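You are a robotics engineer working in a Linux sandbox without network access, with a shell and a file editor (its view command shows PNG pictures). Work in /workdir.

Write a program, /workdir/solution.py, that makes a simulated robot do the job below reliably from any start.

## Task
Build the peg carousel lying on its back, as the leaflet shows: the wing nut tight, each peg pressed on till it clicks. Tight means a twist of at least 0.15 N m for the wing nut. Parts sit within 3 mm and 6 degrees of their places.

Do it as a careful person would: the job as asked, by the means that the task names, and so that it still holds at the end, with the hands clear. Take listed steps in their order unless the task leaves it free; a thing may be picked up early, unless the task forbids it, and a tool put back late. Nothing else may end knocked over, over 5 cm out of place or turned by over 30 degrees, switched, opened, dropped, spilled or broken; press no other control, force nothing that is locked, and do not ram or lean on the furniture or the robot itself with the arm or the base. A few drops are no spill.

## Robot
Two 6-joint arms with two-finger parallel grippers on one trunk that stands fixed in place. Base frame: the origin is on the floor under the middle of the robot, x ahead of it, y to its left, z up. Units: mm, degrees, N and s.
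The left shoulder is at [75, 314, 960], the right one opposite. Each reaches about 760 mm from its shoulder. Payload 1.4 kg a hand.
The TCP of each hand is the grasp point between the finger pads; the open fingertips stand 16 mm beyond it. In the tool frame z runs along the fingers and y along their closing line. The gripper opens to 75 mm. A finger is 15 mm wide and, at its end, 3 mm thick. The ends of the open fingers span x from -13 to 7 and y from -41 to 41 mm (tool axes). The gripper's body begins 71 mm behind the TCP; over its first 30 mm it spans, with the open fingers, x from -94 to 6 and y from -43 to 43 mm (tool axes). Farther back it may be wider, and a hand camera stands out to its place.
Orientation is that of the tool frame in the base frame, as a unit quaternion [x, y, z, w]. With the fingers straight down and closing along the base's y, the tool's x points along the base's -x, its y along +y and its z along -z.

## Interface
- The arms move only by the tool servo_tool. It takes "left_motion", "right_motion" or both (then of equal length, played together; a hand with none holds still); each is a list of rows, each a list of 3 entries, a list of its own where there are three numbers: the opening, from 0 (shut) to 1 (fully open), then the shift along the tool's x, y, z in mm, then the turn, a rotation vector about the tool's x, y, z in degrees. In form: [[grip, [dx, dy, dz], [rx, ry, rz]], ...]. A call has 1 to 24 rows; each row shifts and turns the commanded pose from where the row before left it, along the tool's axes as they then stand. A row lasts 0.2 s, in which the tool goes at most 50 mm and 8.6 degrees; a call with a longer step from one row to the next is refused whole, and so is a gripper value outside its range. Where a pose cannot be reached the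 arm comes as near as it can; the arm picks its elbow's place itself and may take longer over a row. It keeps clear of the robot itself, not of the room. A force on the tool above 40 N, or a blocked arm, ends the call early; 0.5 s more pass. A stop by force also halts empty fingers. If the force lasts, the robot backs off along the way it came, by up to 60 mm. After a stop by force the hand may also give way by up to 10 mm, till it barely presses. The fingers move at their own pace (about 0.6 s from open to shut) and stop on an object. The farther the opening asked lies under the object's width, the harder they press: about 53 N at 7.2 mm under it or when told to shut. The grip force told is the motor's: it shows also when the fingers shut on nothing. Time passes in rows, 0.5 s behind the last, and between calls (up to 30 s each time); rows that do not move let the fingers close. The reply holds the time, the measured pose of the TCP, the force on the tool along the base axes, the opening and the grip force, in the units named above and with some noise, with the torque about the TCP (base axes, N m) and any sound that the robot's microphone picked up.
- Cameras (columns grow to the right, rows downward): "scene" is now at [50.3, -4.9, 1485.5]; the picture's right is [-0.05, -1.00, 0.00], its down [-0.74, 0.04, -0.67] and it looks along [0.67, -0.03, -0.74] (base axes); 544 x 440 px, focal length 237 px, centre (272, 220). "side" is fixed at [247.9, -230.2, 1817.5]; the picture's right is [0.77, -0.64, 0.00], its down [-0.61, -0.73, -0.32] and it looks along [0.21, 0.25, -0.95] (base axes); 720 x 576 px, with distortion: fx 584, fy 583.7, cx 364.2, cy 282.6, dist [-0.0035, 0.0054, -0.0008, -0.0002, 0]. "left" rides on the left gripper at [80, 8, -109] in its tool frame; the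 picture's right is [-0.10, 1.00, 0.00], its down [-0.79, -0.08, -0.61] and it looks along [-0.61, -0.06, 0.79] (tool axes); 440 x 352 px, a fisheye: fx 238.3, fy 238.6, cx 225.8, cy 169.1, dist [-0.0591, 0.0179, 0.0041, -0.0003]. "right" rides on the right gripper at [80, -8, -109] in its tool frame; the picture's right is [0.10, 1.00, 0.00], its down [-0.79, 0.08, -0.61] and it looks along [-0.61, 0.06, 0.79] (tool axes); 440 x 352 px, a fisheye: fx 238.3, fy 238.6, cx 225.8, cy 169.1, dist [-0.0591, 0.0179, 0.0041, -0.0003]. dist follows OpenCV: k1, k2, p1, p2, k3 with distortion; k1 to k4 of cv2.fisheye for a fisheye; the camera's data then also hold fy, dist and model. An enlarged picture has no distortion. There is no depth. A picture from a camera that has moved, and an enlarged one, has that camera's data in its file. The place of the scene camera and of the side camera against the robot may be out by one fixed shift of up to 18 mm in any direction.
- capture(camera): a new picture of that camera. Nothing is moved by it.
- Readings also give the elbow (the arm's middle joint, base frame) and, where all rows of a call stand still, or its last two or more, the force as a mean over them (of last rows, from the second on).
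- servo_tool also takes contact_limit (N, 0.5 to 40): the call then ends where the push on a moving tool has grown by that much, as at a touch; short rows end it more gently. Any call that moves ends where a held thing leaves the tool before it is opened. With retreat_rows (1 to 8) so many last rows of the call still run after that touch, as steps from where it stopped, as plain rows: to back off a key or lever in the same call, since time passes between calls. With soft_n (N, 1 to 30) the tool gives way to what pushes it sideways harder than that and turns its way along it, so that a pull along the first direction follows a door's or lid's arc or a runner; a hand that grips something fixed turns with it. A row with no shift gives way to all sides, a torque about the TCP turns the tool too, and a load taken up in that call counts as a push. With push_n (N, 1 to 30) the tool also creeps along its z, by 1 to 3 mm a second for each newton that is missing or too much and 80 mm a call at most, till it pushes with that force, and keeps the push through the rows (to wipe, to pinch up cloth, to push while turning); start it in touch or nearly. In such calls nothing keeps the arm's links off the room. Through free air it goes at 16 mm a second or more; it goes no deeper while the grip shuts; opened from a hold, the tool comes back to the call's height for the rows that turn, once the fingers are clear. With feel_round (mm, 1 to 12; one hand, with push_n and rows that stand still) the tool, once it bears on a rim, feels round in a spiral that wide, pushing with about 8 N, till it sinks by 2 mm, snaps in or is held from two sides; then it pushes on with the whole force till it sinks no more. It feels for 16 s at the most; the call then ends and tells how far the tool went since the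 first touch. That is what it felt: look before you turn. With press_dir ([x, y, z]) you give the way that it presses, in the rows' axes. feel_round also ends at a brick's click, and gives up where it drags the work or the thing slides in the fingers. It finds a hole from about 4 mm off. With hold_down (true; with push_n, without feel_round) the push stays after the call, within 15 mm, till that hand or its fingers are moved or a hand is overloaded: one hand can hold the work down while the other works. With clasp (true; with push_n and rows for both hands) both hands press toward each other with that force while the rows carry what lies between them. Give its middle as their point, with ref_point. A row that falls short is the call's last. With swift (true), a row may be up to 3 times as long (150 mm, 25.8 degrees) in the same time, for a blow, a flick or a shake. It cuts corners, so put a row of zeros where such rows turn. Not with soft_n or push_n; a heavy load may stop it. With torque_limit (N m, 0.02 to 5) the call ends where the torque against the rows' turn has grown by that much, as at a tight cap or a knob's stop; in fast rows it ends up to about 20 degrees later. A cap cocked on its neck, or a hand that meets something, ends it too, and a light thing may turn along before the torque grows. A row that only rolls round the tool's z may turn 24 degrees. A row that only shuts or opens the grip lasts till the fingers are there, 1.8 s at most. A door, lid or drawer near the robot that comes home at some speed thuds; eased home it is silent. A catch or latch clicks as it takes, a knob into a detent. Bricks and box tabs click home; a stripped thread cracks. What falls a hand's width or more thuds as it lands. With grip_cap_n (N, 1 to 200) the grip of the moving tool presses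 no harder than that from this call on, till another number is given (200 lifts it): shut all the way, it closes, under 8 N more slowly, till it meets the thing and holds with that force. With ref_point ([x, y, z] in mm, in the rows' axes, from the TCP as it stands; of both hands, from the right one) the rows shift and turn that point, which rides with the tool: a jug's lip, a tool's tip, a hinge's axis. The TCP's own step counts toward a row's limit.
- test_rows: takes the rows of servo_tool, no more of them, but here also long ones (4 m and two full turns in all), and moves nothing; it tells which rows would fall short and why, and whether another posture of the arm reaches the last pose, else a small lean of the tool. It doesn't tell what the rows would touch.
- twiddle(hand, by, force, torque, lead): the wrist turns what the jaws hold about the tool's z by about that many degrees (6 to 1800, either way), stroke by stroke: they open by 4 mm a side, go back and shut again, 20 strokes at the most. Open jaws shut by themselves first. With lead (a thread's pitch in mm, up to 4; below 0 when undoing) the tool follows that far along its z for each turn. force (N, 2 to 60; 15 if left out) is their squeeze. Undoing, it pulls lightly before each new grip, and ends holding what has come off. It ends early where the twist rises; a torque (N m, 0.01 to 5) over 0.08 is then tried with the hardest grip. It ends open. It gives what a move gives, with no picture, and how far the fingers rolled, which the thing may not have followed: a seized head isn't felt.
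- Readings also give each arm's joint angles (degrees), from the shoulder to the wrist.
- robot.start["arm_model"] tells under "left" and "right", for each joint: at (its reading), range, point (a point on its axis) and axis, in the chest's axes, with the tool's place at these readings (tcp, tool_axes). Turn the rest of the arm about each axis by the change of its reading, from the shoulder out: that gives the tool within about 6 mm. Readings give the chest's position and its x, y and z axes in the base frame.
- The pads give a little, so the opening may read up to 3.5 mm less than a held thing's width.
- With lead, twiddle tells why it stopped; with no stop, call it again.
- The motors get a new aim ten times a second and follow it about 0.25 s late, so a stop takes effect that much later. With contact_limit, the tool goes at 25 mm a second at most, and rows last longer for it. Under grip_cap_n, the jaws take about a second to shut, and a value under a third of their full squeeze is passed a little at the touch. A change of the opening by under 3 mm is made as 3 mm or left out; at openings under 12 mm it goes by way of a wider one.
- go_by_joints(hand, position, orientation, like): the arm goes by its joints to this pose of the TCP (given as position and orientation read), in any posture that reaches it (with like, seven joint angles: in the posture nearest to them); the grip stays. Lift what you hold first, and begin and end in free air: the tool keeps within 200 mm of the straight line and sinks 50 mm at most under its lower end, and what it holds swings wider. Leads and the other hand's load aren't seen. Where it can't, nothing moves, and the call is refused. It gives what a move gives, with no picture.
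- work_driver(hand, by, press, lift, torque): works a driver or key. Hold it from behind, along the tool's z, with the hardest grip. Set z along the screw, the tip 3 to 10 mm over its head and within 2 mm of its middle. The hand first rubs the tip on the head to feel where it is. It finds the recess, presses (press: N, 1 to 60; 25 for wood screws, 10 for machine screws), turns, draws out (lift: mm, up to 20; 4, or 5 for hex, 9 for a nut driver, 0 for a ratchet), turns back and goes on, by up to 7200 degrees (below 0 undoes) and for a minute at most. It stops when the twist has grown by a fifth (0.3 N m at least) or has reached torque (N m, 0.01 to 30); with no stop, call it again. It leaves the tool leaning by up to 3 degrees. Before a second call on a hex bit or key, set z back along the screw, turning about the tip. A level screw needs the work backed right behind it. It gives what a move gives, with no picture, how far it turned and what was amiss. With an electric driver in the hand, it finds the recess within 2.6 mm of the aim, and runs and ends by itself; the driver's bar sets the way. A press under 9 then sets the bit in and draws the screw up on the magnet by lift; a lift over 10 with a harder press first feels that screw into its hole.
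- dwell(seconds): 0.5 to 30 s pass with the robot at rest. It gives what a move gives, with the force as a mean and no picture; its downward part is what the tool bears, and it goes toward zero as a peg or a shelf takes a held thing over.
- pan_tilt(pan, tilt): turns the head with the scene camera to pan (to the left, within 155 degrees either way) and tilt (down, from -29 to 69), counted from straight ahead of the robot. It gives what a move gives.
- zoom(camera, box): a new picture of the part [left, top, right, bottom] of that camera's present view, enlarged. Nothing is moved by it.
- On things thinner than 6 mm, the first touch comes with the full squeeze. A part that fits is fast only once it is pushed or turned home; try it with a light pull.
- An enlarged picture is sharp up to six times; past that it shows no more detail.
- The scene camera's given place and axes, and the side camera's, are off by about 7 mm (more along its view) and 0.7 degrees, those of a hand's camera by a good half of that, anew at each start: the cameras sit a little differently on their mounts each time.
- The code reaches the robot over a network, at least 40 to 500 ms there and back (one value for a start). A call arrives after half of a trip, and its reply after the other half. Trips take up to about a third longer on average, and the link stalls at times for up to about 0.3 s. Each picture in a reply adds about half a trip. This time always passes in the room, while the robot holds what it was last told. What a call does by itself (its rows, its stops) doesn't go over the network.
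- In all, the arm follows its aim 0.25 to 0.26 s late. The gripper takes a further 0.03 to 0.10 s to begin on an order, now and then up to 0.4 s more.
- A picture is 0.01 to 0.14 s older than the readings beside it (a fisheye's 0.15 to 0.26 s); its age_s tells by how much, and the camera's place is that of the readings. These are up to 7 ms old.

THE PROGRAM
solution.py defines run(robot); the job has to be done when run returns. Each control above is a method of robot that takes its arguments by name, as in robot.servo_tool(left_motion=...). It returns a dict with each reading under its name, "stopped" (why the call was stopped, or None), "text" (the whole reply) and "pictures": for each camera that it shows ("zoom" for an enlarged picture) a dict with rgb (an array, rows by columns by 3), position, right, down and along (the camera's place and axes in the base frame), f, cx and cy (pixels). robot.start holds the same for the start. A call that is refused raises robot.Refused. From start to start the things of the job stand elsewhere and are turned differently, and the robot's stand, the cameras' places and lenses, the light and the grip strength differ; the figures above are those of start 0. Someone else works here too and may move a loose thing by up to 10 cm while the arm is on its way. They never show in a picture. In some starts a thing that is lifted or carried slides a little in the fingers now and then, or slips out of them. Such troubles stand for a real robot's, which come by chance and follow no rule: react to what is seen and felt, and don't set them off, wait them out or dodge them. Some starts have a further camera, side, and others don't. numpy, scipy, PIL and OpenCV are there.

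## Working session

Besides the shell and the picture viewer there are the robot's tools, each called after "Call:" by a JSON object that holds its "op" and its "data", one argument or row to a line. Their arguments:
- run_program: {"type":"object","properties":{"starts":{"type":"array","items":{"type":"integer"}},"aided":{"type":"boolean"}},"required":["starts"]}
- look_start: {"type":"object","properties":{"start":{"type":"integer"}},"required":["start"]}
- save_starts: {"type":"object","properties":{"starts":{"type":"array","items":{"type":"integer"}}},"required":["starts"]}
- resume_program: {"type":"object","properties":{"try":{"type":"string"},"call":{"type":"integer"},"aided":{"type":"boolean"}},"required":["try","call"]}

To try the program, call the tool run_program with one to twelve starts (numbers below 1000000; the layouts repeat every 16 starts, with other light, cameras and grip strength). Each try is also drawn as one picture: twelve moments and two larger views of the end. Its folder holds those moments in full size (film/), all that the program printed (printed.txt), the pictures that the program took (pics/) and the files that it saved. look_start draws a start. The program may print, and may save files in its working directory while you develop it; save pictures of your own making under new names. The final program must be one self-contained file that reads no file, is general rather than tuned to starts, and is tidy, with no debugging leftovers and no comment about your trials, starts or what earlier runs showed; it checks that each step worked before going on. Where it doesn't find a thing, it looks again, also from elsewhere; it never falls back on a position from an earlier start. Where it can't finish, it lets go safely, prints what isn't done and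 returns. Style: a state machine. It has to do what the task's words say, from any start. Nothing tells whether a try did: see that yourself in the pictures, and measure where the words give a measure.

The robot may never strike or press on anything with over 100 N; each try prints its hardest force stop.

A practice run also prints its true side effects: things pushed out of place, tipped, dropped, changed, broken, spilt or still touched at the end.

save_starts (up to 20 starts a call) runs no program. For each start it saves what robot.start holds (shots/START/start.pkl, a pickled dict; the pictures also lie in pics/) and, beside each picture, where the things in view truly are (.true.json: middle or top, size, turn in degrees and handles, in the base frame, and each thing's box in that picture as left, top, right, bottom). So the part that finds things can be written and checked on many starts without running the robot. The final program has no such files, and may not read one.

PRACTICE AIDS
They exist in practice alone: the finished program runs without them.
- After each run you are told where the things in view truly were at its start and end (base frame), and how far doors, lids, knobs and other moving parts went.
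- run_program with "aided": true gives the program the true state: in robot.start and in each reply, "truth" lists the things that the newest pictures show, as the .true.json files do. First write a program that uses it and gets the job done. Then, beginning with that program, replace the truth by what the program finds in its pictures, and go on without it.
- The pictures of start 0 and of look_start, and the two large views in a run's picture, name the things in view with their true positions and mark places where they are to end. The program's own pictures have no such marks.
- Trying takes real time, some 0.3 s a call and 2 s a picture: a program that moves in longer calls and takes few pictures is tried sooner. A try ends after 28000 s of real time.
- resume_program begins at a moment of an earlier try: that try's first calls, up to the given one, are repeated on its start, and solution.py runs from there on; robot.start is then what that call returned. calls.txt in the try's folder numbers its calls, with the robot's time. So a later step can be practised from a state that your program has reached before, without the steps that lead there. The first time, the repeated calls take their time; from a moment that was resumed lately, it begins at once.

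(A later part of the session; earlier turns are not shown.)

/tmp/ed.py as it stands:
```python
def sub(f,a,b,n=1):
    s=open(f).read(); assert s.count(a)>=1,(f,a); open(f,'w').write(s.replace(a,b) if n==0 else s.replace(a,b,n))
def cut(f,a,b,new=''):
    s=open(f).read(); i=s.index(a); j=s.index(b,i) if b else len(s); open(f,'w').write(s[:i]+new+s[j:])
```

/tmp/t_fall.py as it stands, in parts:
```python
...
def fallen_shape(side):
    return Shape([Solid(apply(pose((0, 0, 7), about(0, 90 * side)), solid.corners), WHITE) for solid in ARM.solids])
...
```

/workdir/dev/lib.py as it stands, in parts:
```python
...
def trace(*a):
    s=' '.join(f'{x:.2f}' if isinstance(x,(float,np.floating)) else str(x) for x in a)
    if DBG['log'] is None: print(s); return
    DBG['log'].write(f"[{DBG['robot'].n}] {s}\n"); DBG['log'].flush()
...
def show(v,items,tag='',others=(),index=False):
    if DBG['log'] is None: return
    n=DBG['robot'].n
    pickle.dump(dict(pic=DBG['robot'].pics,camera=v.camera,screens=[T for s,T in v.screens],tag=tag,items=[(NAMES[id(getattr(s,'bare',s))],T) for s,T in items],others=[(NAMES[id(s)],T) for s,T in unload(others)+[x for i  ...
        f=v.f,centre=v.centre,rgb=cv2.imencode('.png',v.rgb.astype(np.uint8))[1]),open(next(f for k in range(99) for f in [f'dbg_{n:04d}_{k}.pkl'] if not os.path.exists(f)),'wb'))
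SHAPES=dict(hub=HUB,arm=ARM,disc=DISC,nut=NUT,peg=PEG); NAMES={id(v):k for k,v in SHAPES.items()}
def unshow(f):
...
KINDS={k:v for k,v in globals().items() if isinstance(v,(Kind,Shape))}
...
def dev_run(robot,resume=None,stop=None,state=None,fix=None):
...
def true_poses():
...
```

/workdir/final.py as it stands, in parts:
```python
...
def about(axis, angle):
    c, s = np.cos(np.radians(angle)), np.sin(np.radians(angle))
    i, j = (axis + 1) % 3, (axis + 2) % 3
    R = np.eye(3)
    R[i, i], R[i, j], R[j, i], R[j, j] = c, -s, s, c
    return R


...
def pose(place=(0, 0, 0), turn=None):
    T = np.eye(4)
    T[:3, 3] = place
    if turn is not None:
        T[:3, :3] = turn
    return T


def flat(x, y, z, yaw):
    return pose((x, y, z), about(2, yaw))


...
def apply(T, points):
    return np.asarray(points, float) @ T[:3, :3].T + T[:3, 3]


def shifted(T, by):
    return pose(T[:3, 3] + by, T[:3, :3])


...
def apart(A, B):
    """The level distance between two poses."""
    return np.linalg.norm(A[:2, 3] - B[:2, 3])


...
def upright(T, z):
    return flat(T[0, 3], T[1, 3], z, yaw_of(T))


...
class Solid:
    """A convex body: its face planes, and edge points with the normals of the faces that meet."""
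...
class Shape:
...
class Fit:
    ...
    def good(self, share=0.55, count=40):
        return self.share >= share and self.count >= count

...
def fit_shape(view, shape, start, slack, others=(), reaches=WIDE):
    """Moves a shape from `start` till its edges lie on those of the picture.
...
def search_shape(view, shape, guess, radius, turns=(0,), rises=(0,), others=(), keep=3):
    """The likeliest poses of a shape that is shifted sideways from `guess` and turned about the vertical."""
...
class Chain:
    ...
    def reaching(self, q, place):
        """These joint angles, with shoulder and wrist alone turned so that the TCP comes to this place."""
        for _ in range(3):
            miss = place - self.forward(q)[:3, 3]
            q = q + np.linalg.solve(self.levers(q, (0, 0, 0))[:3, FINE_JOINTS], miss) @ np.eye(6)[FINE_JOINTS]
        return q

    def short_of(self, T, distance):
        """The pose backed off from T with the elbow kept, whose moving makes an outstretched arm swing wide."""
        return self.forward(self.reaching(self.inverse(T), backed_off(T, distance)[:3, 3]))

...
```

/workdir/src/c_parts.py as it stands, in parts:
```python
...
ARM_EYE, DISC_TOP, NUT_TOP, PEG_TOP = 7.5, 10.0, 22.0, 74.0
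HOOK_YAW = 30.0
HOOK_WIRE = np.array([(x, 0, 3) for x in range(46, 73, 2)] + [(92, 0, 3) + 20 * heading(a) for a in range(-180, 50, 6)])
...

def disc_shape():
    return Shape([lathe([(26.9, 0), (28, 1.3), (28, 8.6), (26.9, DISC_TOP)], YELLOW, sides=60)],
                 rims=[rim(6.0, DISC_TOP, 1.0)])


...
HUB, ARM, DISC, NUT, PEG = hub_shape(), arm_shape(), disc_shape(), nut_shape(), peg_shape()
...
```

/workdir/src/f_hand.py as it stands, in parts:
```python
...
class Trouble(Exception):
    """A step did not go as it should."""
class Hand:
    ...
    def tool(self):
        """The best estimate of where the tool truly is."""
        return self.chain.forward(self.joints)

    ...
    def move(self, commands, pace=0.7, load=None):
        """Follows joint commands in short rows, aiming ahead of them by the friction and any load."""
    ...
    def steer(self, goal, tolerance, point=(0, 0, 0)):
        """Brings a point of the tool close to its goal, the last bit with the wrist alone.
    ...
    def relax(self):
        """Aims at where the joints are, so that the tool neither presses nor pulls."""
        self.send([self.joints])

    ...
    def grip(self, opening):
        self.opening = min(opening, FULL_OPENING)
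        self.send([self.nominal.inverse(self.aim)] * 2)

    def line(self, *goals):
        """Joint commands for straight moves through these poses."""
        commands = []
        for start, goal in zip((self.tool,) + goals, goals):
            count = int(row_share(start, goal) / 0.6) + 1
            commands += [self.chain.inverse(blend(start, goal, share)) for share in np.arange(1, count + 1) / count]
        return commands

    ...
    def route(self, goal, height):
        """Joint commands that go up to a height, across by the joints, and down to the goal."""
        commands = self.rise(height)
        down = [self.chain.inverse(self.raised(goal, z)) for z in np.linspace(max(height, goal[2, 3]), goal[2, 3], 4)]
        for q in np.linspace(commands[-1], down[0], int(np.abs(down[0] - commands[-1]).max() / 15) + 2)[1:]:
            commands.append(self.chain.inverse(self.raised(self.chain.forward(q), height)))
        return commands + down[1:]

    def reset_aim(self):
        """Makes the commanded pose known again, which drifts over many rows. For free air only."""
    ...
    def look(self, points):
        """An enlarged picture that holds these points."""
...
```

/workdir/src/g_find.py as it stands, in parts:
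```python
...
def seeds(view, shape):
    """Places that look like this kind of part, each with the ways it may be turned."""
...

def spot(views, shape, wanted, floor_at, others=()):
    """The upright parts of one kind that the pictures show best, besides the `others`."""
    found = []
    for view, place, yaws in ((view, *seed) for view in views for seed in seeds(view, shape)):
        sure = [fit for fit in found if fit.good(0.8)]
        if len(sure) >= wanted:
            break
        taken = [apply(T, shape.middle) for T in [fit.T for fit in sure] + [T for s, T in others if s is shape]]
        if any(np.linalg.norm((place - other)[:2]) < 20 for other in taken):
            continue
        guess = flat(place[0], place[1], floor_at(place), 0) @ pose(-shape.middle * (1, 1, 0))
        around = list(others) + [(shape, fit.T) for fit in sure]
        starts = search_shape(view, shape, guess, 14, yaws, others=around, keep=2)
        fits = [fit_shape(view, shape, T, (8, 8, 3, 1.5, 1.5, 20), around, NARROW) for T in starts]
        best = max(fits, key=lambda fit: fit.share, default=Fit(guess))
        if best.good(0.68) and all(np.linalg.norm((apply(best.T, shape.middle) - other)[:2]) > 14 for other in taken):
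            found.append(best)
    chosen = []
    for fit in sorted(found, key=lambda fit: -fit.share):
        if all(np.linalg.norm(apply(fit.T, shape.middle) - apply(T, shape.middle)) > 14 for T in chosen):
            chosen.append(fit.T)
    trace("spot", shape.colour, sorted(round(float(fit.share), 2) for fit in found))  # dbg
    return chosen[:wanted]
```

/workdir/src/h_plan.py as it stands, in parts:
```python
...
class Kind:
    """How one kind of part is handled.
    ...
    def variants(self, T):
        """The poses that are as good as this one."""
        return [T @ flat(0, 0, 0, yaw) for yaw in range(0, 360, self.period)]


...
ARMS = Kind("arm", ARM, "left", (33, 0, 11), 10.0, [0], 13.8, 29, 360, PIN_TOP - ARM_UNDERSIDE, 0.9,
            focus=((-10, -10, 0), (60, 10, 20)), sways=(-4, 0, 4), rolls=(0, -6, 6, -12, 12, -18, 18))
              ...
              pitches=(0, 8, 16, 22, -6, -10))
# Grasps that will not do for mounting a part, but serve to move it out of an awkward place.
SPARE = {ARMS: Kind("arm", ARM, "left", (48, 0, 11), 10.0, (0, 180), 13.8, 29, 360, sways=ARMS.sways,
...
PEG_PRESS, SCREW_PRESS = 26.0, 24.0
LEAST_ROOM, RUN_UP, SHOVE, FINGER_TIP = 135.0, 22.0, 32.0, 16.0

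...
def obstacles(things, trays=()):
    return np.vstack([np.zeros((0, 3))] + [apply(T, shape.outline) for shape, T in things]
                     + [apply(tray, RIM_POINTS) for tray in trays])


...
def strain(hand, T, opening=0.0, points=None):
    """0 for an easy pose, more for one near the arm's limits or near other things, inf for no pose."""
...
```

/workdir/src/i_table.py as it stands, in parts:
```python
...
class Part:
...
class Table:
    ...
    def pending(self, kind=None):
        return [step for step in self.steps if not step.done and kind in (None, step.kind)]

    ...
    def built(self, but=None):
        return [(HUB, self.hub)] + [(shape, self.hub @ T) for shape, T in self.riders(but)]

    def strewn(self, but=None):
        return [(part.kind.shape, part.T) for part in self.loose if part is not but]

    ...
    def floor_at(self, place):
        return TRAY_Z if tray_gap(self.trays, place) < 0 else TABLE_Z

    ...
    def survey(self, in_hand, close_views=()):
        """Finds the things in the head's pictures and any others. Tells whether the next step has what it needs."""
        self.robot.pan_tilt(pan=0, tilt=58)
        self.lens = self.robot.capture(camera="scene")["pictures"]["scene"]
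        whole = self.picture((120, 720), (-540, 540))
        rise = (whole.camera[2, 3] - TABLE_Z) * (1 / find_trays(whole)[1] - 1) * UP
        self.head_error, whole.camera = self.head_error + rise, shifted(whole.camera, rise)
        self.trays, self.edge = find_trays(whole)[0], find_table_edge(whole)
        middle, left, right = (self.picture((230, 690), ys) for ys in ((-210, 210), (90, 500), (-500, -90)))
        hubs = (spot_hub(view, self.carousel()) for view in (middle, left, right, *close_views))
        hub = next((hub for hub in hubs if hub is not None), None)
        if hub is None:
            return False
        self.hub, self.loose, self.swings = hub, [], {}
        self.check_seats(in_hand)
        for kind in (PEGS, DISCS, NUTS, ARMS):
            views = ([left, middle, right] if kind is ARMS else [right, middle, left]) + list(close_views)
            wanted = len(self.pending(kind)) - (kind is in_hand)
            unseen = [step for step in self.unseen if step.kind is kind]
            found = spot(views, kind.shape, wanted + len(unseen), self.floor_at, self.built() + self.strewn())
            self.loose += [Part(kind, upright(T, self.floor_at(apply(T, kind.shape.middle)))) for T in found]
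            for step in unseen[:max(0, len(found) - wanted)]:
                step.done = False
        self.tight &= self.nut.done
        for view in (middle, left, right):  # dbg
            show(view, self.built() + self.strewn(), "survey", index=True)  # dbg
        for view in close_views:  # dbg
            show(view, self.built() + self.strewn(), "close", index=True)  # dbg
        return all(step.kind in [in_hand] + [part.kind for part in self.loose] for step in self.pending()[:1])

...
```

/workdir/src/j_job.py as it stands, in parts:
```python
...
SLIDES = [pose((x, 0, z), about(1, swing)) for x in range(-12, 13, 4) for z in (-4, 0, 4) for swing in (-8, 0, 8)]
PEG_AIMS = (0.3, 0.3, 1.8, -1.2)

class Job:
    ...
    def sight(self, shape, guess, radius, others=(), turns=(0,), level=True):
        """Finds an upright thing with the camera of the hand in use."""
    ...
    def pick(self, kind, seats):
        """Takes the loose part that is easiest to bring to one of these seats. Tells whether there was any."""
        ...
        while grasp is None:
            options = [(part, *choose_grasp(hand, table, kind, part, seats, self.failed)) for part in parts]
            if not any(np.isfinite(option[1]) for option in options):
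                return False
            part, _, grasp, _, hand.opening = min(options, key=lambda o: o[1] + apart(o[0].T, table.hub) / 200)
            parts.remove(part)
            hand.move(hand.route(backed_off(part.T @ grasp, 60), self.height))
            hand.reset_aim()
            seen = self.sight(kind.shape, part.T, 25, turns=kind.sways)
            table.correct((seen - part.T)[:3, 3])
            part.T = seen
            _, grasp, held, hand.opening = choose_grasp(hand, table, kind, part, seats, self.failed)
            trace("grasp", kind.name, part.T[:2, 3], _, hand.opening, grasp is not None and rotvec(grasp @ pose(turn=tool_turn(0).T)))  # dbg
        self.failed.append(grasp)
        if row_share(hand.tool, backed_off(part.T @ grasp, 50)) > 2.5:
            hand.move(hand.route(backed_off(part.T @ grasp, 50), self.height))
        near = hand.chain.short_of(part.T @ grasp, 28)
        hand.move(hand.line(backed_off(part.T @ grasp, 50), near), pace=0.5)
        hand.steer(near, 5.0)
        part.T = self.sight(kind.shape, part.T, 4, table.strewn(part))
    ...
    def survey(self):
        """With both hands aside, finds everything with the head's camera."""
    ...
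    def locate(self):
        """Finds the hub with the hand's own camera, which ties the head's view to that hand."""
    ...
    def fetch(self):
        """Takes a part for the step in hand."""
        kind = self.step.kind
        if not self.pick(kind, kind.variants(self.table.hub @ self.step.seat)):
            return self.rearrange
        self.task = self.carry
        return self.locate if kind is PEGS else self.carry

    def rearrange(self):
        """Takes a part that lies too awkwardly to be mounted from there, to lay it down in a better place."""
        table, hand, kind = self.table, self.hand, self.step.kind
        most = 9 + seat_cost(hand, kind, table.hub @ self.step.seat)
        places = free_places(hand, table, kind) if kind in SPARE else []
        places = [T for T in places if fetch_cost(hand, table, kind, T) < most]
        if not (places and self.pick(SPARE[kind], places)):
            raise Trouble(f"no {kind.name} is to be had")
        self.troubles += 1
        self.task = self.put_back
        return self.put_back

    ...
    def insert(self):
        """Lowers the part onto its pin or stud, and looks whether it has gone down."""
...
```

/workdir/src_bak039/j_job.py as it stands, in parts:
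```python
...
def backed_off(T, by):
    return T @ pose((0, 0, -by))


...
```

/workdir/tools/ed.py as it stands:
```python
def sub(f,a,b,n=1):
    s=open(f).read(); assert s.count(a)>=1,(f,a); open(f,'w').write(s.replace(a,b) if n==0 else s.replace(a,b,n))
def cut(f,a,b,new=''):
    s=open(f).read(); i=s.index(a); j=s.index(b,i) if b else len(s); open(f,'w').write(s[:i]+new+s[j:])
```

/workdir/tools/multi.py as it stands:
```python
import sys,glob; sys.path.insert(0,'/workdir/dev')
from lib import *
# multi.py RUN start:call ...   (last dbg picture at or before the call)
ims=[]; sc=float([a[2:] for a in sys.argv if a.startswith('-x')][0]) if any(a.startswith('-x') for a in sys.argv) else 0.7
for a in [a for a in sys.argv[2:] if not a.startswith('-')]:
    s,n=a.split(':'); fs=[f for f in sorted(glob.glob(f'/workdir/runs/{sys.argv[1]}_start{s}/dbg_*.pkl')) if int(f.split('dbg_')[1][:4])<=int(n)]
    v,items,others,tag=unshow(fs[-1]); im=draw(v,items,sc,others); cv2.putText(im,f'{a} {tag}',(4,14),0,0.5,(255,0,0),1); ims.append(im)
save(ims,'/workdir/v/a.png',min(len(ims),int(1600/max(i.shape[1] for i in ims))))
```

```bash
cd /workdir && python - <<'E'
import sys; sys.path.insert(0,'tools')
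from ed import *
sub('src/c_parts.py','''def disc_shape():''','''def fallen_shape(side):
    """An arm that lies on its side, with its feet toward y times `side`."""
    return Shape([Solid(apply(pose((0, 0, 7), about(0, 90 * side)), solid.corners), WHITE) for solid in ARM.solids])


def disc_shape():''')
cut('src/g_find.py','def spot(views',None,'''def spot(views, shapes, wanted, floor_at, others=()):
    """The parts that the pictures show best besides the `others`, each as one of these shapes and a pose."""
    def clear(place, things, gap):
        return all(np.linalg.norm((place - apply(T, s.middle))[:2]) > gap for s, T in things if s in shapes)

    found = []
    for view, place, yaws in ((view, *seed) for view in views for seed in seeds(view, shapes[0])):
        sure = [(shape, T) for share, shape, T in found if share >= 0.8]
        if len(sure) >= wanted:
            break
        around, best, form = list(others) + sure, Fit(pose(), share=0.68), None
        for shape in shapes if clear(place, around, 20) else ():
            guess = flat(place[0], place[1], floor_at(place), 0) @ pose(-shape.middle * (1, 1, 0))
            for T in search_shape(view, shape, guess, 14, yaws, others=around, keep=2) if best.share < 0.9 else ():
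                fit = fit_shape(view, shape, T, (8, 8, 3, 1.5, 1.5, 20), around, NARROW)
                if fit.good(best.share):
                    best, form = fit, shape
        if form and clear(apply(best.T, form.middle), around, 14):
            found.append((best.share, form, best.T))
    chosen = []
    for _, shape, T in sorted(found, key=lambda item: -item[0]):
        if clear(apply(T, shape.middle), chosen, 14):
            chosen.append((shape, T))
    trace("spot", shapes[0].colour, sorted((round(float(share), 2), shapes.index(s)) for share, s, _ in found))  # dbg
    return chosen[:wanted]


''')
sub('src/h_plan.py','''# Grasps that will not do''','''FALLEN = [Kind("fallen arm", fallen_shape(side), "left", (28, -4 * side, 14), FINGER_TIP, (0, 180), 0.0, 0.0, 360,
               sways=ARMS.sways, rolls=(0, -6, 6, -12, 12, -18, 18)) for side in (-1, 1)]
# Grasps that will not do''')
sub('src/h_plan.py','''LEAST_ROOM, RUN_UP, SHOVE, FINGER_TIP = 135.0, 22.0, 32.0, 16.0''','''LEAST_ROOM, RUN_UP, SHOVE = 135.0, 22.0, 32.0''')
sub('src/c_parts.py','''HOOK_YAW = 30.0''','''HOOK_YAW, FINGER_TIP = 30.0, 16.0''')
sub('src/i_table.py','''            found = spot(views, kind.shape, wanted + len(unseen), self.floor_at, self.built() + self.strewn())
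            self.loose += [Part(kind, upright(T, self.floor_at(apply(T, kind.shape.middle)))) for T in found]
''','''            forms = {form.shape: form for form in [kind] + FALLEN * (kind is ARMS)}
            found = spot(views, list(forms), wanted + len(unseen), self.floor_at, self.built() + self.strewn())
            self.loose += [Part(forms[shape], upright(T, self.floor_at(apply(T, shape.middle)))) for shape, T in found]
''')
sub('src/i_table.py','''        return all(step.kind in [in_hand] + [part.kind for part in self.loose] for step in self.pending()[:1])''',
'''        at_hand = [in_hand] + [ARMS if part.kind in FALLEN else part.kind for part in self.loose]
        return all(step.kind in at_hand for step in self.pending()[:1])''')
sub('src/j_job.py','''            seen = self.sight(kind.shape, part.T, 25, turns=kind.sways)
''','''            seen = self.sight(kind.shape, part.T, 25, turns=kind.sways)
            if any(apart(seen, T) < apart(seen, part.T) for shape, T in table.strewn(part) if shape is kind.shape):
                raise Trouble(f"the {kind.name} has been moved")
''')
sub('src/j_job.py','''        if not self.pick(kind, kind.variants(self.table.hub @ self.step.seat)):
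            return self.rearrange
''','''        if not self.pick(kind, kind.variants(self.table.hub @ self.step.seat)):
            return self.stand_up if any(part.kind in FALLEN for part in self.table.loose) else self.rearrange
''')
sub('src/j_job.py','''    def rearrange(self):''','''    def stand_up(self):
        """Rolls a fallen arm back onto its feet: the shut fingers bear on the edge by its foot and draw it over."""
        table, hand = self.table, self.hand
        part = next(part for part in table.loose if part.kind in FALLEN)
        kind, points = part.kind, obstacles(table.strewn(part) + table.built(), table.trays)
        over = pose((0, -np.sign(kind.pinch[1]) * ROLL_OVER, 0))
        cost, grasp = min(((cost + sum(strain(hand, part.T @ at @ grasp, 0, points) for at in (pose(), over)), grasp)
                           for _, grasp, cost in kind.grasps), key=lambda option: option[0])
        trace("stand up", cost)  # dbg
        hand.opening = 0.0
        hand.move(hand.route(backed_off(part.T @ grasp, 50), self.height))
        hand.reset_aim()
        for gap, radius in ((20, 25), (4, 4)):
            part.T = self.sight(kind.shape, part.T, radius, table.strewn(part), kind.sways)
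            near = hand.chain.short_of(part.T @ grasp, gap)
            hand.move(hand.line(near), pace=0.2)
            hand.steer(near, gap / 4, (0, 0, FINGER_TIP))
        load = ((0, 0, FINGER_TIP), -ROLL_PRESS * UP)
        hand.move([hand.joints] * 3, load=load)
        trace("pressed", apply(inv(part.T) @ hand.tool, (0, 0, FINGER_TIP)), hand.force)  # dbg
        hand.move(hand.line(part.T @ over @ grasp), 0.04, load)
        trace("drawn", apply(inv(part.T) @ hand.tool, (0, 0, FINGER_TIP)), hand.force)  # dbg
        hand.relax()
        hand.move(hand.line(shifted(hand.tool, 40 * UP + 0.4 * part.T[:3, :3] @ over[:3, 3])), pace=0.2)
        hand.grip(FULL_OPENING)
        self.troubles += 1
        return self.survey

    def rearrange(self):''')
sub('src/j_job.py','''PEG_AIMS = (0.3''','''ROLL_OVER, ROLL_PRESS = 18.0, 7.0
PEG_AIMS = (0.3''')
sub('dev/lib.py',"nut=NUT,peg=PEG)","nut=NUT,peg=PEG,f0=FALLEN[0].shape,f1=FALLEN[1].shape)")
E
sed -n '/^class _P/,/^def dev_run/p' dev/lib.py; grep -n "_U\b\|persist" dev/lib.py | head; tail -3 runs/065_start205/calls.txt; tail -2 runs/061_start198/calls.txt; tail -2 runs/053_start180/calls.txt
```

```text
class _P(pickle.Pickler):
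    def persistent_id(s,o):
        if isinstance(o,Spy): return 'robot'
        for k,v in KINDS.items():
            if o is v: return k
        if isinstance(o,dict) and 'rgb' in o and 'dist' in o: return ('lens',{k:v for k,v in o.items() if k!='rgb'},o['rgb'].shape)
        if isinstance(o,dict) and 'pictures' in o: return ('reply',)
class _U(pickle.Unpickler):
    def persistent_load(s,k):
        if k=='robot': return DBG['robot']
        if isinstance(k,tuple): return dict(k[1],rgb=np.zeros(k[2],np.uint8)) if k[0]=='lens' else {}
        return KINDS[k]
def checkpoint(job,state):
    if DBG['log'] is None: return
    _P(open(f"ck_{DBG['robot'].n:04d}.pkl",'wb')).dump((job,state.__name__))
    pickle.dump(DBG['calls'],open('calls.pkl','wb'))
    swings()
    stop=DBG.get('stop')
    if stop and stop(job,state.__name__): raise SystemExit
def dev_run(robot,resume=None,stop=None,state=None,fix=None):
67:    def persistent_id(s,o):
73:class _U(pickle.Unpickler):
74:    def persistent_load(s,k):
89:        job,name=_U(open(_g.glob(f'/workdir/runs/{resume[0]}*/ck_{resume[1]:04d}.pkl')[0],'rb')).load()
538 1020.5 s servo_tool
539 1026.5 s servo_tool
540 1029.0 s servo_tool
571 892.5 s servo_tool
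572 896.8 s servo_tool
537 820.8 s servo_tool
538 823.9 s servo_tool
```

```bash
cd /workdir && grep -n "^KINDS" dev/lib.py; sed -i 's/^KINDS=dict(/KINDS=dict(F0=FALLEN[0],F1=FALLEN[1],/' dev/lib.py; grep -n "^KINDS" dev/lib.py; cat > solution.py <<'E'
import sys; sys.path.insert(0,'/workdir/dev')
from lib import *
def fix(job):
    job.survey(); print([(p.kind.name,p.T[:2,3]) for p in job.table.loose if p.kind.shape.colour==WHITE])
    job.task=job.stand_up; job.locate()
def run(robot):
    dev_run(robot, fix=fix, state='stand_up', stop=lambda job,name: name in ('recover','plan'))
E
```

```text
65:KINDS={k:v for k,v in globals().items() if isinstance(v,(Kind,Shape))}
65:KINDS={k:v for k,v in globals().items() if isinstance(v,(Kind,Shape))}
```

Call:
{"op": "resume_program", "data": {
  "try": "065_start205",
  "call": 51,
  "aided": true
}}

```text
start 205: the program ran to its end; ended at 182 s after 41 calls; force stops 0; side effects: none; picture: runs/069_start205/film.png
truly, at the start (base frame, mm): carousel hub middle [436.0, 59.0, 761.0], turned 0.0 degrees; carousel arm middle [316.0, 343.0, 758.0], turned -92.0 degrees; carousel arm middle [359.0, 341.0, 758.0], turned -92.0 degrees; carousel arm middle [402.0, 340.0, 758.0], turned -92.0 degrees; carousel arm middle [445.0, 338.0, 758.0], turned -92.0 degrees; carousel arm middle [488.0, 336.0, 758.0], turned -92.0 degrees; carousel arm middle [531.0, 334.0, 758.0], turned -92.0 degrees; locking disc middle [524.0, -212.0, 749.0], turned -93.0 degrees; swivel peg middle [366.0, -177.0, 781.0], turned -93.0 degrees; swivel peg middle [362.0, -252.0, 781.0], turned -93.0 degrees; swivel peg middle [357.0, -327.0, 781.0], turned -93.0 degrees; swivel peg middle [436.0, -181.0, 781.0], turned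 -93.0 degrees; swivel peg middle [431.0, -256.0, 781.0], turned -93.0 degrees; swivel peg middle [427.0, -331.0, 781.0], turned -93.0 degrees; wing nut middle [518.0, -316.0, 755.0], turned -93.0 degrees; peg tray middle [446.0, -257.0, 746.0], turned -93.0 degrees
truly, at the end (base frame, mm): carousel hub middle [393.0, 66.0, 761.0], turned -55.0 degrees; carousel arm middle [316.0, 343.0, 758.0], turned -92.0 degrees; carousel arm middle [359.0, 341.0, 758.0], turned -92.0 degrees; carousel arm middle [400.0, 393.0, 758.0], turned -92.0 degrees; carousel arm middle [454.0, 337.0, 751.0], turned -94.0 degrees; carousel arm middle [488.0, 336.0, 758.0], turned -92.0 degrees; carousel arm middle [531.0, 334.0, 758.0], turned -92.0 degrees; locking disc middle [524.0, -212.0, 749.0], turned -93.0 degrees; swivel peg middle [366.0, -177.0, 781.0], turned -93.0 degrees; swivel peg middle [362.0, -252.0, 781.0], turned -93.0 degrees; swivel peg middle [357.0, -327.0, 781.0], turned -93.0 degrees; swivel peg middle [436.0, -181.0, 781.0], turned -93.0 degrees; swivel peg middle [431.0, -256.0, 781.0], turned -93.0 degrees; swivel peg middle [427.0, -331.0, 781.0], turned -93.0 degrees; wing nut middle [518.0, -316.0, 755.0], turned -93.0 degrees; arm tray middle [424.0, 339.0, 746.0], turned -92.0 degrees
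[('arm', array([500.4, 385.4])), ('arm', array([544.4, 384. ])), ('arm', array([326.1, 391.7])), ('arm', array([369.7, 390.2])), ('arm', array([411.2, 442. ])), ('fallen arm', array([451.8, 387.9]))]
real 43 s, cpu 19 s
```

```bash
cd /workdir && d=$(ls -d runs/069*); sed -n '/STATE stand_up/,$p' $d/log.txt | cut -c1-220
```

```text
[19] STATE stand_up
[19] SWING hub 363 45 5 |   .   .   .   .   .   . | nut 
[19] stand up 0.00
[22] reset [-0. -0.  0.  0. -0. -0.] 149.80
[23] sight 0.86 249 raw [-6.  -1.8 -2.4] now [-4.8 -1.2] 0.19 zero [ 0.   1.2  0.3  1.2 -1.3 -0.1]
[24]   steer [ 1.6 -1.1 -0.6] 0.13 0.43 [-0.4  0.5 -0. ]
[25] sight 0.91 230 raw [ 0.  -0.8 -0.5] now [ 0.4 -0.6] -0.12 zero [ 0.   1.2  0.3  0.8 -1.  -0.2]
[26]   steer [ 1.6 -1.4 -0.1] 0.07 0.66 [-0.3  0.6 -0. ]
[27]   steer [ 1.   0.1 -0.7] 0.11 0.68 [-0.3  0.1 -0. ]
[28]   steer [ 0.2 -0.4 -0.5] 0.10 0.77 [-0.1  0.2 -0. ]
[29] pressed [24.2  0.6 14.4] [-0.  -0.1  2.9]
[30] drawn [ 28.7 -24.2   4.3] [-0.7 -0.1  0.7]
[33] STATE survey
[40] hub 1.86 0.86 685 [-0.7 -0.6  2.2] [-0.1 -1.1  0. ]
[41] seated [(0, 0.11), (0, 0.24), (0, 0.13), (0, 0.14), (0, 0.19), (0, 0.1), (0, 0.28), (0, 0.36), (0, 0.0), (0, 0.0), (0, 0.0), (0, 0.0), (0, 0.0), (0, 0.0)]
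[41] swings [nan nan nan nan nan nan]
[41] spot 2 [(0.89, 0), (0.91, 0), (0.93, 0), (0.93, 0), (0.93, 0), (0.93, 0)]
[41] spot 3 [(0.89, 0)]
[41] spot 1 [(0.97, 0)]
[41] spot 4 [(0.92, 1), (0.97, 0), (0.97, 0), (0.97, 0), (0.98, 0), (0.98, 0)]
[41] STATE plan
```

```bash
cd /workdir && sed -n '50,58p;68,74p' runs/069_start205/calls.txt; ls runs/069_start205/ck*; python - <<'E'
import sys; sys.path.insert(0,'tools')
from ed import *
sub('dev/lib.py',"KINDS={k:v for k,v in globals().items() if isinstance(v,(Kind,Shape))}","KINDS={k:v for k,v in globals().items() if isinstance(v,(Kind,Shape))}; KINDS.update(F0=FALLEN[0],F1=FALLEN[1],FS0=FALLEN[0].shape,FS1=FALLEN[1].shape)")
open('dev/lib.py','a').write('''

def peek(job,part,tag):
    hand=job.hand; v=hand.look(part.kind.shape.around(part.T,22)); show(v,[],tag)
    me=apply(part.T,part.kind.shape.middle)
    t=min((t for s,T,t in true_poses() if s is ARM),key=lambda t:np.linalg.norm(np.array(t['centre'])-me))
    trace(tag,'tip',apply(inv(part.T) @ hand.tool, (0, 0, FINGER_TIP)),'F',hand.force,'true',t['centre'],t['yaw'],t['tilt'])
''')
cut('src/j_job.py','''        load = ((0, 0, FINGER_TIP), -ROLL_PRESS * UP)''','''        hand.relax()
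        hand.move(hand.line(shifted(hand.tool, 40''','''        peek(self, part, "over")  # dbg
        hand.move([hand.chain.reaching(hand.joints, hand.tool[:3, 3] - 7 * UP)], pace=0.05)
        peek(self, part, "touch")  # dbg
        load = ((0, 0, FINGER_TIP), -ROLL_PRESS * UP)
        hand.move([hand.joints] * 3, load=load)
        peek(self, part, "pressed")  # dbg
        for share in (0.25, 0.5, 0.75, 1):
            hand.move(hand.line(part.T @ pose(over[:3, 3] * share) @ grasp), 0.04, load)
            peek(self, part, "drawn")  # dbg
''')
sub('src/h_plan.py','(28, -4 * side, 14)','(28, -6 * side, 14)')
E
cat > solution.py <<'E'
import sys; sys.path.insert(0,'/workdir/dev')
from lib import *
def fix(job):
    for p in job.table.loose:
        if p.kind.name=='fallen arm': p.kind=FALLEN[int(p.kind.pinch[1]<0)]
def run(robot):
    dev_run(robot, resume=('069_start205',19), fix=fix, stop=lambda job,name: name in ('recover','survey'))
E
```

```text
50 102.1 s servo_tool
51 106.2 s servo_tool
52 106.6 s capture
53 107.3 s capture
54 107.8 s capture
55 111.0 s servo_tool
56 111.5 s zoom
57 114.7 s servo_tool
58 115.1 s zoom
68 137.4 s go_by_joints
69 137.8 s zoom
70 139.0 s zoom
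71 146.0 s servo_tool
72 148.7 s servo_tool
73 149.8 s go_by_joints
74 150.2 s zoom
runs/069_start205/ck_0019.pkl
runs/069_start205/ck_0033.pkl
runs/069_start205/ck_0041.pkl
```

Call:
{"op": "resume_program", "data": {
  "try": "069_start205",
  "call": 70,
  "aided": true
}}

```text
start 205: the program ran to its end; ended at 181 s after 25 calls; force stops 0; side effects: none; picture: runs/070_start205/film.png
truly, at the start (base frame, mm): carousel hub middle [436.0, 59.0, 761.0], turned 0.0 degrees; carousel arm middle [316.0, 343.0, 758.0], turned -92.0 degrees; carousel arm middle [359.0, 341.0, 758.0], turned -92.0 degrees; carousel arm middle [402.0, 340.0, 758.0], turned -92.0 degrees; carousel arm middle [445.0, 338.0, 758.0], turned -92.0 degrees; carousel arm middle [488.0, 336.0, 758.0], turned -92.0 degrees; carousel arm middle [531.0, 334.0, 758.0], turned -92.0 degrees; locking disc middle [524.0, -212.0, 749.0], turned -93.0 degrees; swivel peg middle [366.0, -177.0, 781.0], turned -93.0 degrees; swivel peg middle [362.0, -252.0, 781.0], turned -93.0 degrees; swivel peg middle [357.0, -327.0, 781.0], turned -93.0 degrees; swivel peg middle [436.0, -181.0, 781.0], turned -93.0 degrees; swivel peg middle [431.0, -256.0, 781.0], turned -93.0 degrees; swivel peg middle [427.0, -331.0, 781.0], turned -93.0 degrees; wing nut middle [518.0, -316.0, 755.0], turned -93.0 degrees; peg tray middle [446.0, -257.0, 746.0], turned -93.0 degrees
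truly, at the end (base frame, mm): carousel hub middle [393.0, 66.0, 761.0], turned -55.0 degrees; carousel arm middle [316.0, 343.0, 758.0], turned -92.0 degrees; carousel arm middle [359.0, 341.0, 758.0], turned -92.0 degrees; carousel arm middle [400.0, 393.0, 758.0], turned -92.0 degrees; carousel arm middle [452.0, 337.0, 751.0], turned -94.0 degrees; carousel arm middle [488.0, 336.0, 758.0], turned -92.0 degrees; carousel arm middle [531.0, 334.0, 758.0], turned -92.0 degrees; locking disc middle [524.0, -212.0, 749.0], turned -93.0 degrees; swivel peg middle [366.0, -177.0, 781.0], turned -93.0 degrees; swivel peg middle [362.0, -252.0, 781.0], turned -93.0 degrees; swivel peg middle [357.0, -327.0, 781.0], turned -93.0 degrees; swivel peg middle [436.0, -181.0, 781.0], turned -93.0 degrees; swivel peg middle [431.0, -256.0, 781.0], turned -93.0 degrees; swivel peg middle [427.0, -331.0, 781.0], turned -93.0 degrees; wing nut middle [518.0, -316.0, 755.0], turned -93.0 degrees; arm tray middle [423.0, 339.0, 746.0], turned -92.0 degrees
real 18 s, cpu 1 s
```

```bash
cd /workdir && d=$(ls -d runs/070*); sed -n '/STATE stand_up/,$p' $d/log.txt | cut -c1-220
```

```text
[19] STATE stand_up
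[19] stand up 0.00
[22] reset [ 0. -0.  0. -0.  0.  0.] 149.40
[23] sight 0.91 253 raw [-5.9 -1.2 -2.5] now [-4.8 -0.6] 0.12 zero [ 0.   1.2  0.3  1.2 -1.3 -0.1]
[24]   steer [1.2 0.  0.6] -0.09 0.24 [-0.2  0.1 -0. ]
[25] sight 0.88 225 raw [-0.3 -1.8 -0.7] now [ 0.1 -1.6] -0.05 zero [ 0.   1.3  0.4  0.7 -1.1 -0.2]
[26]   steer [ 1.6 -1.3 -0.5] 0.13 0.62 [-0.4  0.5 -0. ]
[27]   steer [ 0.8  0.  -1. ] 0.16 0.61 [-0.3  0.1 -0. ]
[28]   steer [ 0.1 -0.7 -1.1] 0.19 0.67 [-0.1  0.2 -0. ]
[29] over tip [27.3  5.9 19.1] F [-0.7 -0.5 -0.3] true [453.0, 337.0, 751.0] -94.00 90
[31] touch tip [27.   6.4 15.6] F [-0.7 -0.6  1.7] true [453.0, 337.0, 751.0] -94.00 90
[33] pressed tip [25.6  5.5 14.5] F [-1.3 -0.5  4.3] true [453.0, 337.0, 751.0] -94.00 90
[35] drawn tip [25.8  5.5 14.5] F [2.3 0.6 7. ] true [453.0, 337.0, 751.0] -94.00 90
[37] drawn tip [25.9  5.  14.6] F [1.  0.  5.8] true [452.0, 337.0, 751.0] -94.00 90
[39] drawn tip [26.3  0.5 15.3] F [-1.  -1.1  6.4] true [450.0, 337.0, 753.0] -94.00 77
[41] drawn tip [25.5 -1.2 15. ] F [1.5 0.  4.7] true [450.0, 337.0, 753.0] -94.00 75
[44] STATE survey
[44] SWING hub 363 45 5 |   .   .   .   .   .   . | nut 
```

```bash
cd /workdir && sed -i 's/^ROLL_OVER, ROLL_PRESS = 18.0, 7.0/ROLL_OVER, ROLL_PRESS = 36.0, 7.0/; s/for share in (0.25, 0.5, 0.75, 1):/for share in (0.4, 0.5, 0.6, 0.7, 0.8, 0.9, 1):/; s/for at in (pose(), over))/for at in (pose(), pose(over[:3, 3] \/ 2)))/' src/j_job.py
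```

```text
(no output)
```

Call:
{"op": "resume_program", "data": {
  "try": "069_start205",
  "call": 70,
  "aided": true
}}

```text
start 205: the program ran to its end; ended at 196 s after 33 calls; force stops 0; side effects: none; picture: runs/071_start205/film.png
truly, at the start (base frame, mm): carousel hub middle [436.0, 59.0, 761.0], turned 0.0 degrees; carousel arm middle [316.0, 343.0, 758.0], turned -92.0 degrees; carousel arm middle [359.0, 341.0, 758.0], turned -92.0 degrees; carousel arm middle [402.0, 340.0, 758.0], turned -92.0 degrees; carousel arm middle [445.0, 338.0, 758.0], turned -92.0 degrees; carousel arm middle [488.0, 336.0, 758.0], turned -92.0 degrees; carousel arm middle [531.0, 334.0, 758.0], turned -92.0 degrees; locking disc middle [524.0, -212.0, 749.0], turned -93.0 degrees; swivel peg middle [366.0, -177.0, 781.0], turned -93.0 degrees; swivel peg middle [362.0, -252.0, 781.0], turned -93.0 degrees; swivel peg middle [357.0, -327.0, 781.0], turned -93.0 degrees; swivel peg middle [436.0, -181.0, 781.0], turned -93.0 degrees; swivel peg middle [431.0, -256.0, 781.0], turned -93.0 degrees; swivel peg middle [427.0, -331.0, 781.0], turned -93.0 degrees; wing nut middle [518.0, -316.0, 755.0], turned -93.0 degrees; peg tray middle [446.0, -257.0, 746.0], turned -93.0 degrees
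truly, at the end (base frame, mm): carousel hub middle [393.0, 66.0, 761.0], turned -55.0 degrees; carousel arm middle [316.0, 343.0, 758.0], turned -92.0 degrees; carousel arm middle [359.0, 341.0, 758.0], turned -92.0 degrees; carousel arm middle [395.0, 392.0, 758.0], turned -99.0 degrees; carousel arm middle [453.0, 337.0, 751.0], turned -93.0 degrees; carousel arm middle [488.0, 336.0, 758.0], turned -92.0 degrees; carousel arm middle [531.0, 334.0, 758.0], turned -92.0 degrees; locking disc middle [524.0, -212.0, 749.0], turned -93.0 degrees; swivel peg middle [366.0, -177.0, 781.0], turned -93.0 degrees; swivel peg middle [362.0, -252.0, 781.0], turned -93.0 degrees; swivel peg middle [357.0, -327.0, 781.0], turned -93.0 degrees; swivel peg middle [436.0, -181.0, 781.0], turned -93.0 degrees; swivel peg middle [431.0, -256.0, 781.0], turned -93.0 degrees; swivel peg middle [427.0, -331.0, 781.0], turned -93.0 degrees; wing nut middle [518.0, -316.0, 755.0], turned -93.0 degrees; arm tray middle [423.0, 339.0, 746.0], turned -92.0 degrees
real 23 s, cpu 2 s
```

```bash
cd /workdir && d=$(ls -d runs/071*); sed -n '/over tip/,$p' $d/log.txt | cut -c1-220; python tools/multi.py 071 205:29 205:35 205:37 205:39 205:41 205:43 205:45 205:47 -x0.85
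```

```text
[31] over tip [27.6  6.1 18.2] F [0.  0.3 0.3] true [453.0, 337.0, 751.0] -94.00 90
[33] touch tip [27.2  6.2 15.2] F [-3.4 -1.2  2. ] true [453.0, 337.0, 751.0] -94.00 90
[35] pressed tip [25.8  5.9 14.2] F [-0.1 -0.3  4.3] true [453.0, 337.0, 751.0] -94.00 90
[37] drawn tip [25.5  3.7 14.6] F [ 1.6 -0.5  5.4] true [452.0, 337.0, 751.0] -94.00 88
[39] drawn tip [25.8 -1.9 15. ] F [-1.5 -0.3  4. ] true [450.0, 337.0, 753.0] -94.00 75
[41] drawn tip [ 27.6 -22.7   6.7] F [-2.2 -1.1  1.4] true [453.0, 337.0, 751.0] -93.00 90
[43] drawn tip [ 27.8 -26.3   5.3] F [ 1.4 -1.1  1.7] true [453.0, 337.0, 751.0] -93.00 90
[45] drawn tip [ 29.8 -32.1   2. ] F [ 0.3 -0.8  0.1] true [453.0, 337.0, 751.0] -93.00 90
[47] drawn tip [ 29.4 -34.2   1.9] F [2.7 0.2 1. ] true [453.0, 337.0, 751.0] -93.00 90
[49] drawn tip [ 29.7 -35.8   2.1] F [ 1.  -0.5  1.3] true [453.0, 337.0, 751.0] -93.00 90
[52] STATE survey
[52] SWING hub 363 45 5 |   .   .   .   .   .   . | nut 
```

View /workdir/v/a.png

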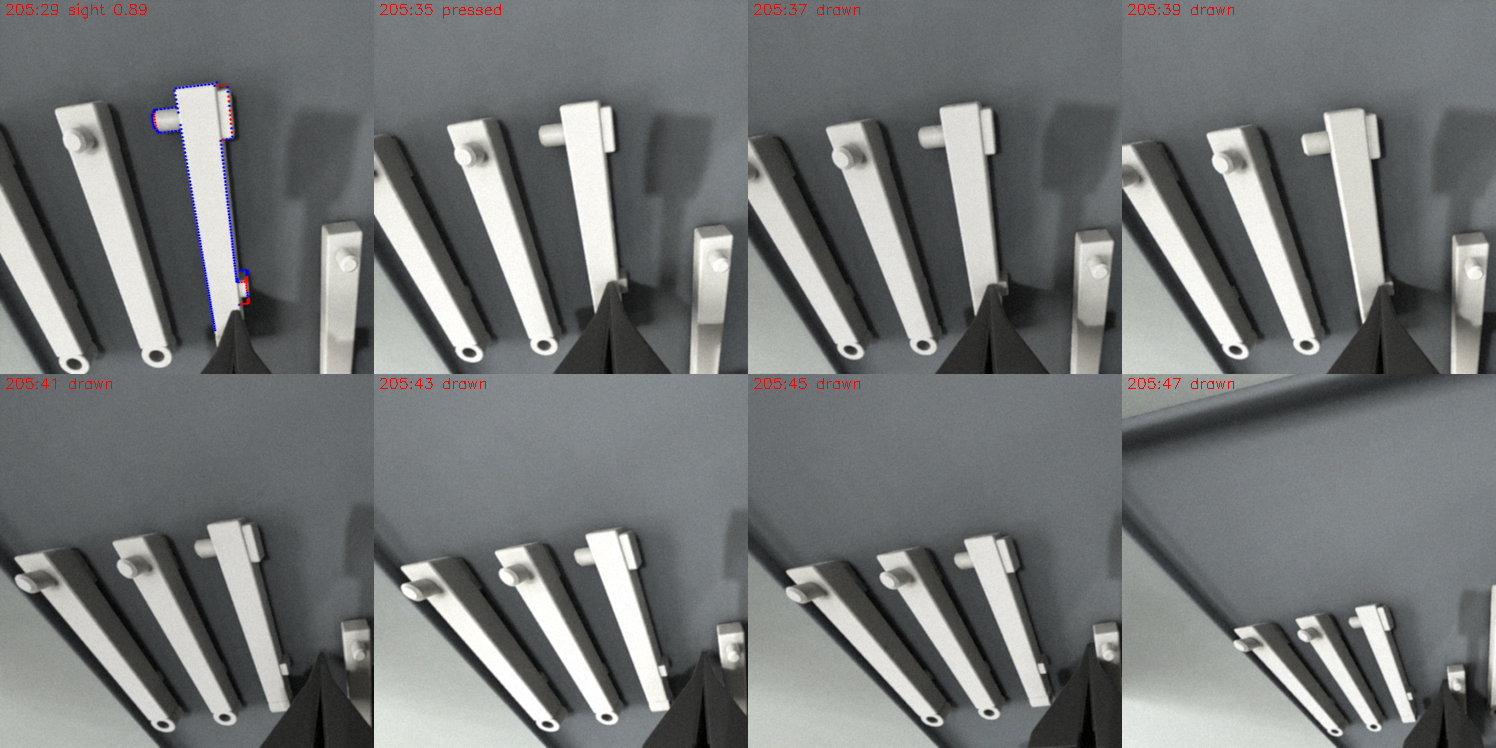

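```bash
cd /workdir && sed -i 's/^ROLL_OVER, ROLL_PRESS = 36.0, 7.0/ROLL_OVER, ROLL_PRESS = 10.0, 10.0/; s/for share in (0.4, 0.5, 0.6, 0.7, 0.8, 0.9, 1):/for share in (0.25, 0.5, 0.75, 1):/' src/j_job.py; sed -i 's/(28, -6 \* side, 14)/(28, -0.7 * side, 13)/' src/h_plan.py
```

```text
(no output)
```

Call:
{"op": "resume_program", "data": {
  "try": "069_start205",
  "call": 70,
  "aided": true
}}

```text
start 205: the program ran to its end; ended at 182 s after 25 calls; force stops 0; side effects: none; picture: runs/072_start205/film.png
truly, at the start (base frame, mm): carousel hub middle [436.0, 59.0, 761.0], turned 0.0 degrees; carousel arm middle [316.0, 343.0, 758.0], turned -92.0 degrees; carousel arm middle [359.0, 341.0, 758.0], turned -92.0 degrees; carousel arm middle [402.0, 340.0, 758.0], turned -92.0 degrees; carousel arm middle [445.0, 338.0, 758.0], turned -92.0 degrees; carousel arm middle [488.0, 336.0, 758.0], turned -92.0 degrees; carousel arm middle [531.0, 334.0, 758.0], turned -92.0 degrees; locking disc middle [524.0, -212.0, 749.0], turned -93.0 degrees; swivel peg middle [366.0, -177.0, 781.0], turned -93.0 degrees; swivel peg middle [362.0, -252.0, 781.0], turned -93.0 degrees; swivel peg middle [357.0, -327.0, 781.0], turned -93.0 degrees; swivel peg middle [436.0, -181.0, 781.0], turned -93.0 degrees; swivel peg middle [431.0, -256.0, 781.0], turned -93.0 degrees; swivel peg middle [427.0, -331.0, 781.0], turned -93.0 degrees; wing nut middle [518.0, -316.0, 755.0], turned -93.0 degrees; peg tray middle [446.0, -257.0, 746.0], turned -93.0 degrees
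truly, at the end (base frame, mm): carousel hub middle [393.0, 66.0, 761.0], turned -55.0 degrees; carousel arm middle [316.0, 343.0, 758.0], turned -92.0 degrees; carousel arm middle [359.0, 341.0, 758.0], turned -92.0 degrees; carousel arm middle [400.0, 393.0, 758.0], turned -92.0 degrees; carousel arm middle [454.0, 337.0, 751.0], turned -95.0 degrees; carousel arm middle [488.0, 336.0, 758.0], turned -92.0 degrees; carousel arm middle [531.0, 334.0, 758.0], turned -92.0 degrees; locking disc middle [524.0, -212.0, 749.0], turned -93.0 degrees; swivel peg middle [366.0, -177.0, 781.0], turned -93.0 degrees; swivel peg middle [362.0, -252.0, 781.0], turned -93.0 degrees; swivel peg middle [357.0, -327.0, 781.0], turned -93.0 degrees; swivel peg middle [436.0, -181.0, 781.0], turned -93.0 degrees; swivel peg middle [431.0, -256.0, 781.0], turned -93.0 degrees; swivel peg middle [427.0, -331.0, 781.0], turned -93.0 degrees; wing nut middle [518.0, -316.0, 755.0], turned -93.0 degrees; arm tray middle [424.0, 339.0, 746.0], turned -92.0 degrees
real 19 s, cpu 2 s
```

```bash
cd /workdir && d=$(ls -d runs/072*); sed -n '/over tip/,$p' $d/log.txt | cut -c1-220
```

```text
[29] over tip [27.8  0.2 15.8] F [-1.  -0.8  0.6] true [453.0, 337.0, 751.0] -94.00 90
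[31] touch tip [27.1  1.1 14.3] F [-1.4 -1.4  4. ] true [453.0, 337.0, 751.0] -94.00 90
[33] pressed tip [26.   0.2 12.9] F [-1.2 -0.3  7.1] true [453.0, 337.0, 751.0] -94.00 87
[35] drawn tip [ 25.7 -16.    1.4] F [-0.1 -0.2  2.4] true [454.0, 337.0, 751.0] -95.00 90
[37] drawn tip [ 25.4 -16.    1.5] F [1.  0.5 3.3] true [454.0, 337.0, 751.0] -95.00 90
[39] drawn tip [ 24.4 -16.2   1.6] F [-0.2  0.4  4.1] true [454.0, 337.0, 751.0] -95.00 90
[41] drawn tip [ 23.8 -16.3   1.7] F [2.8 0.2 4.4] true [454.0, 337.0, 751.0] -95.00 90
[44] STATE survey
[44] SWING hub 363 45 5 |   .   .   .   .   .   . | nut 
```

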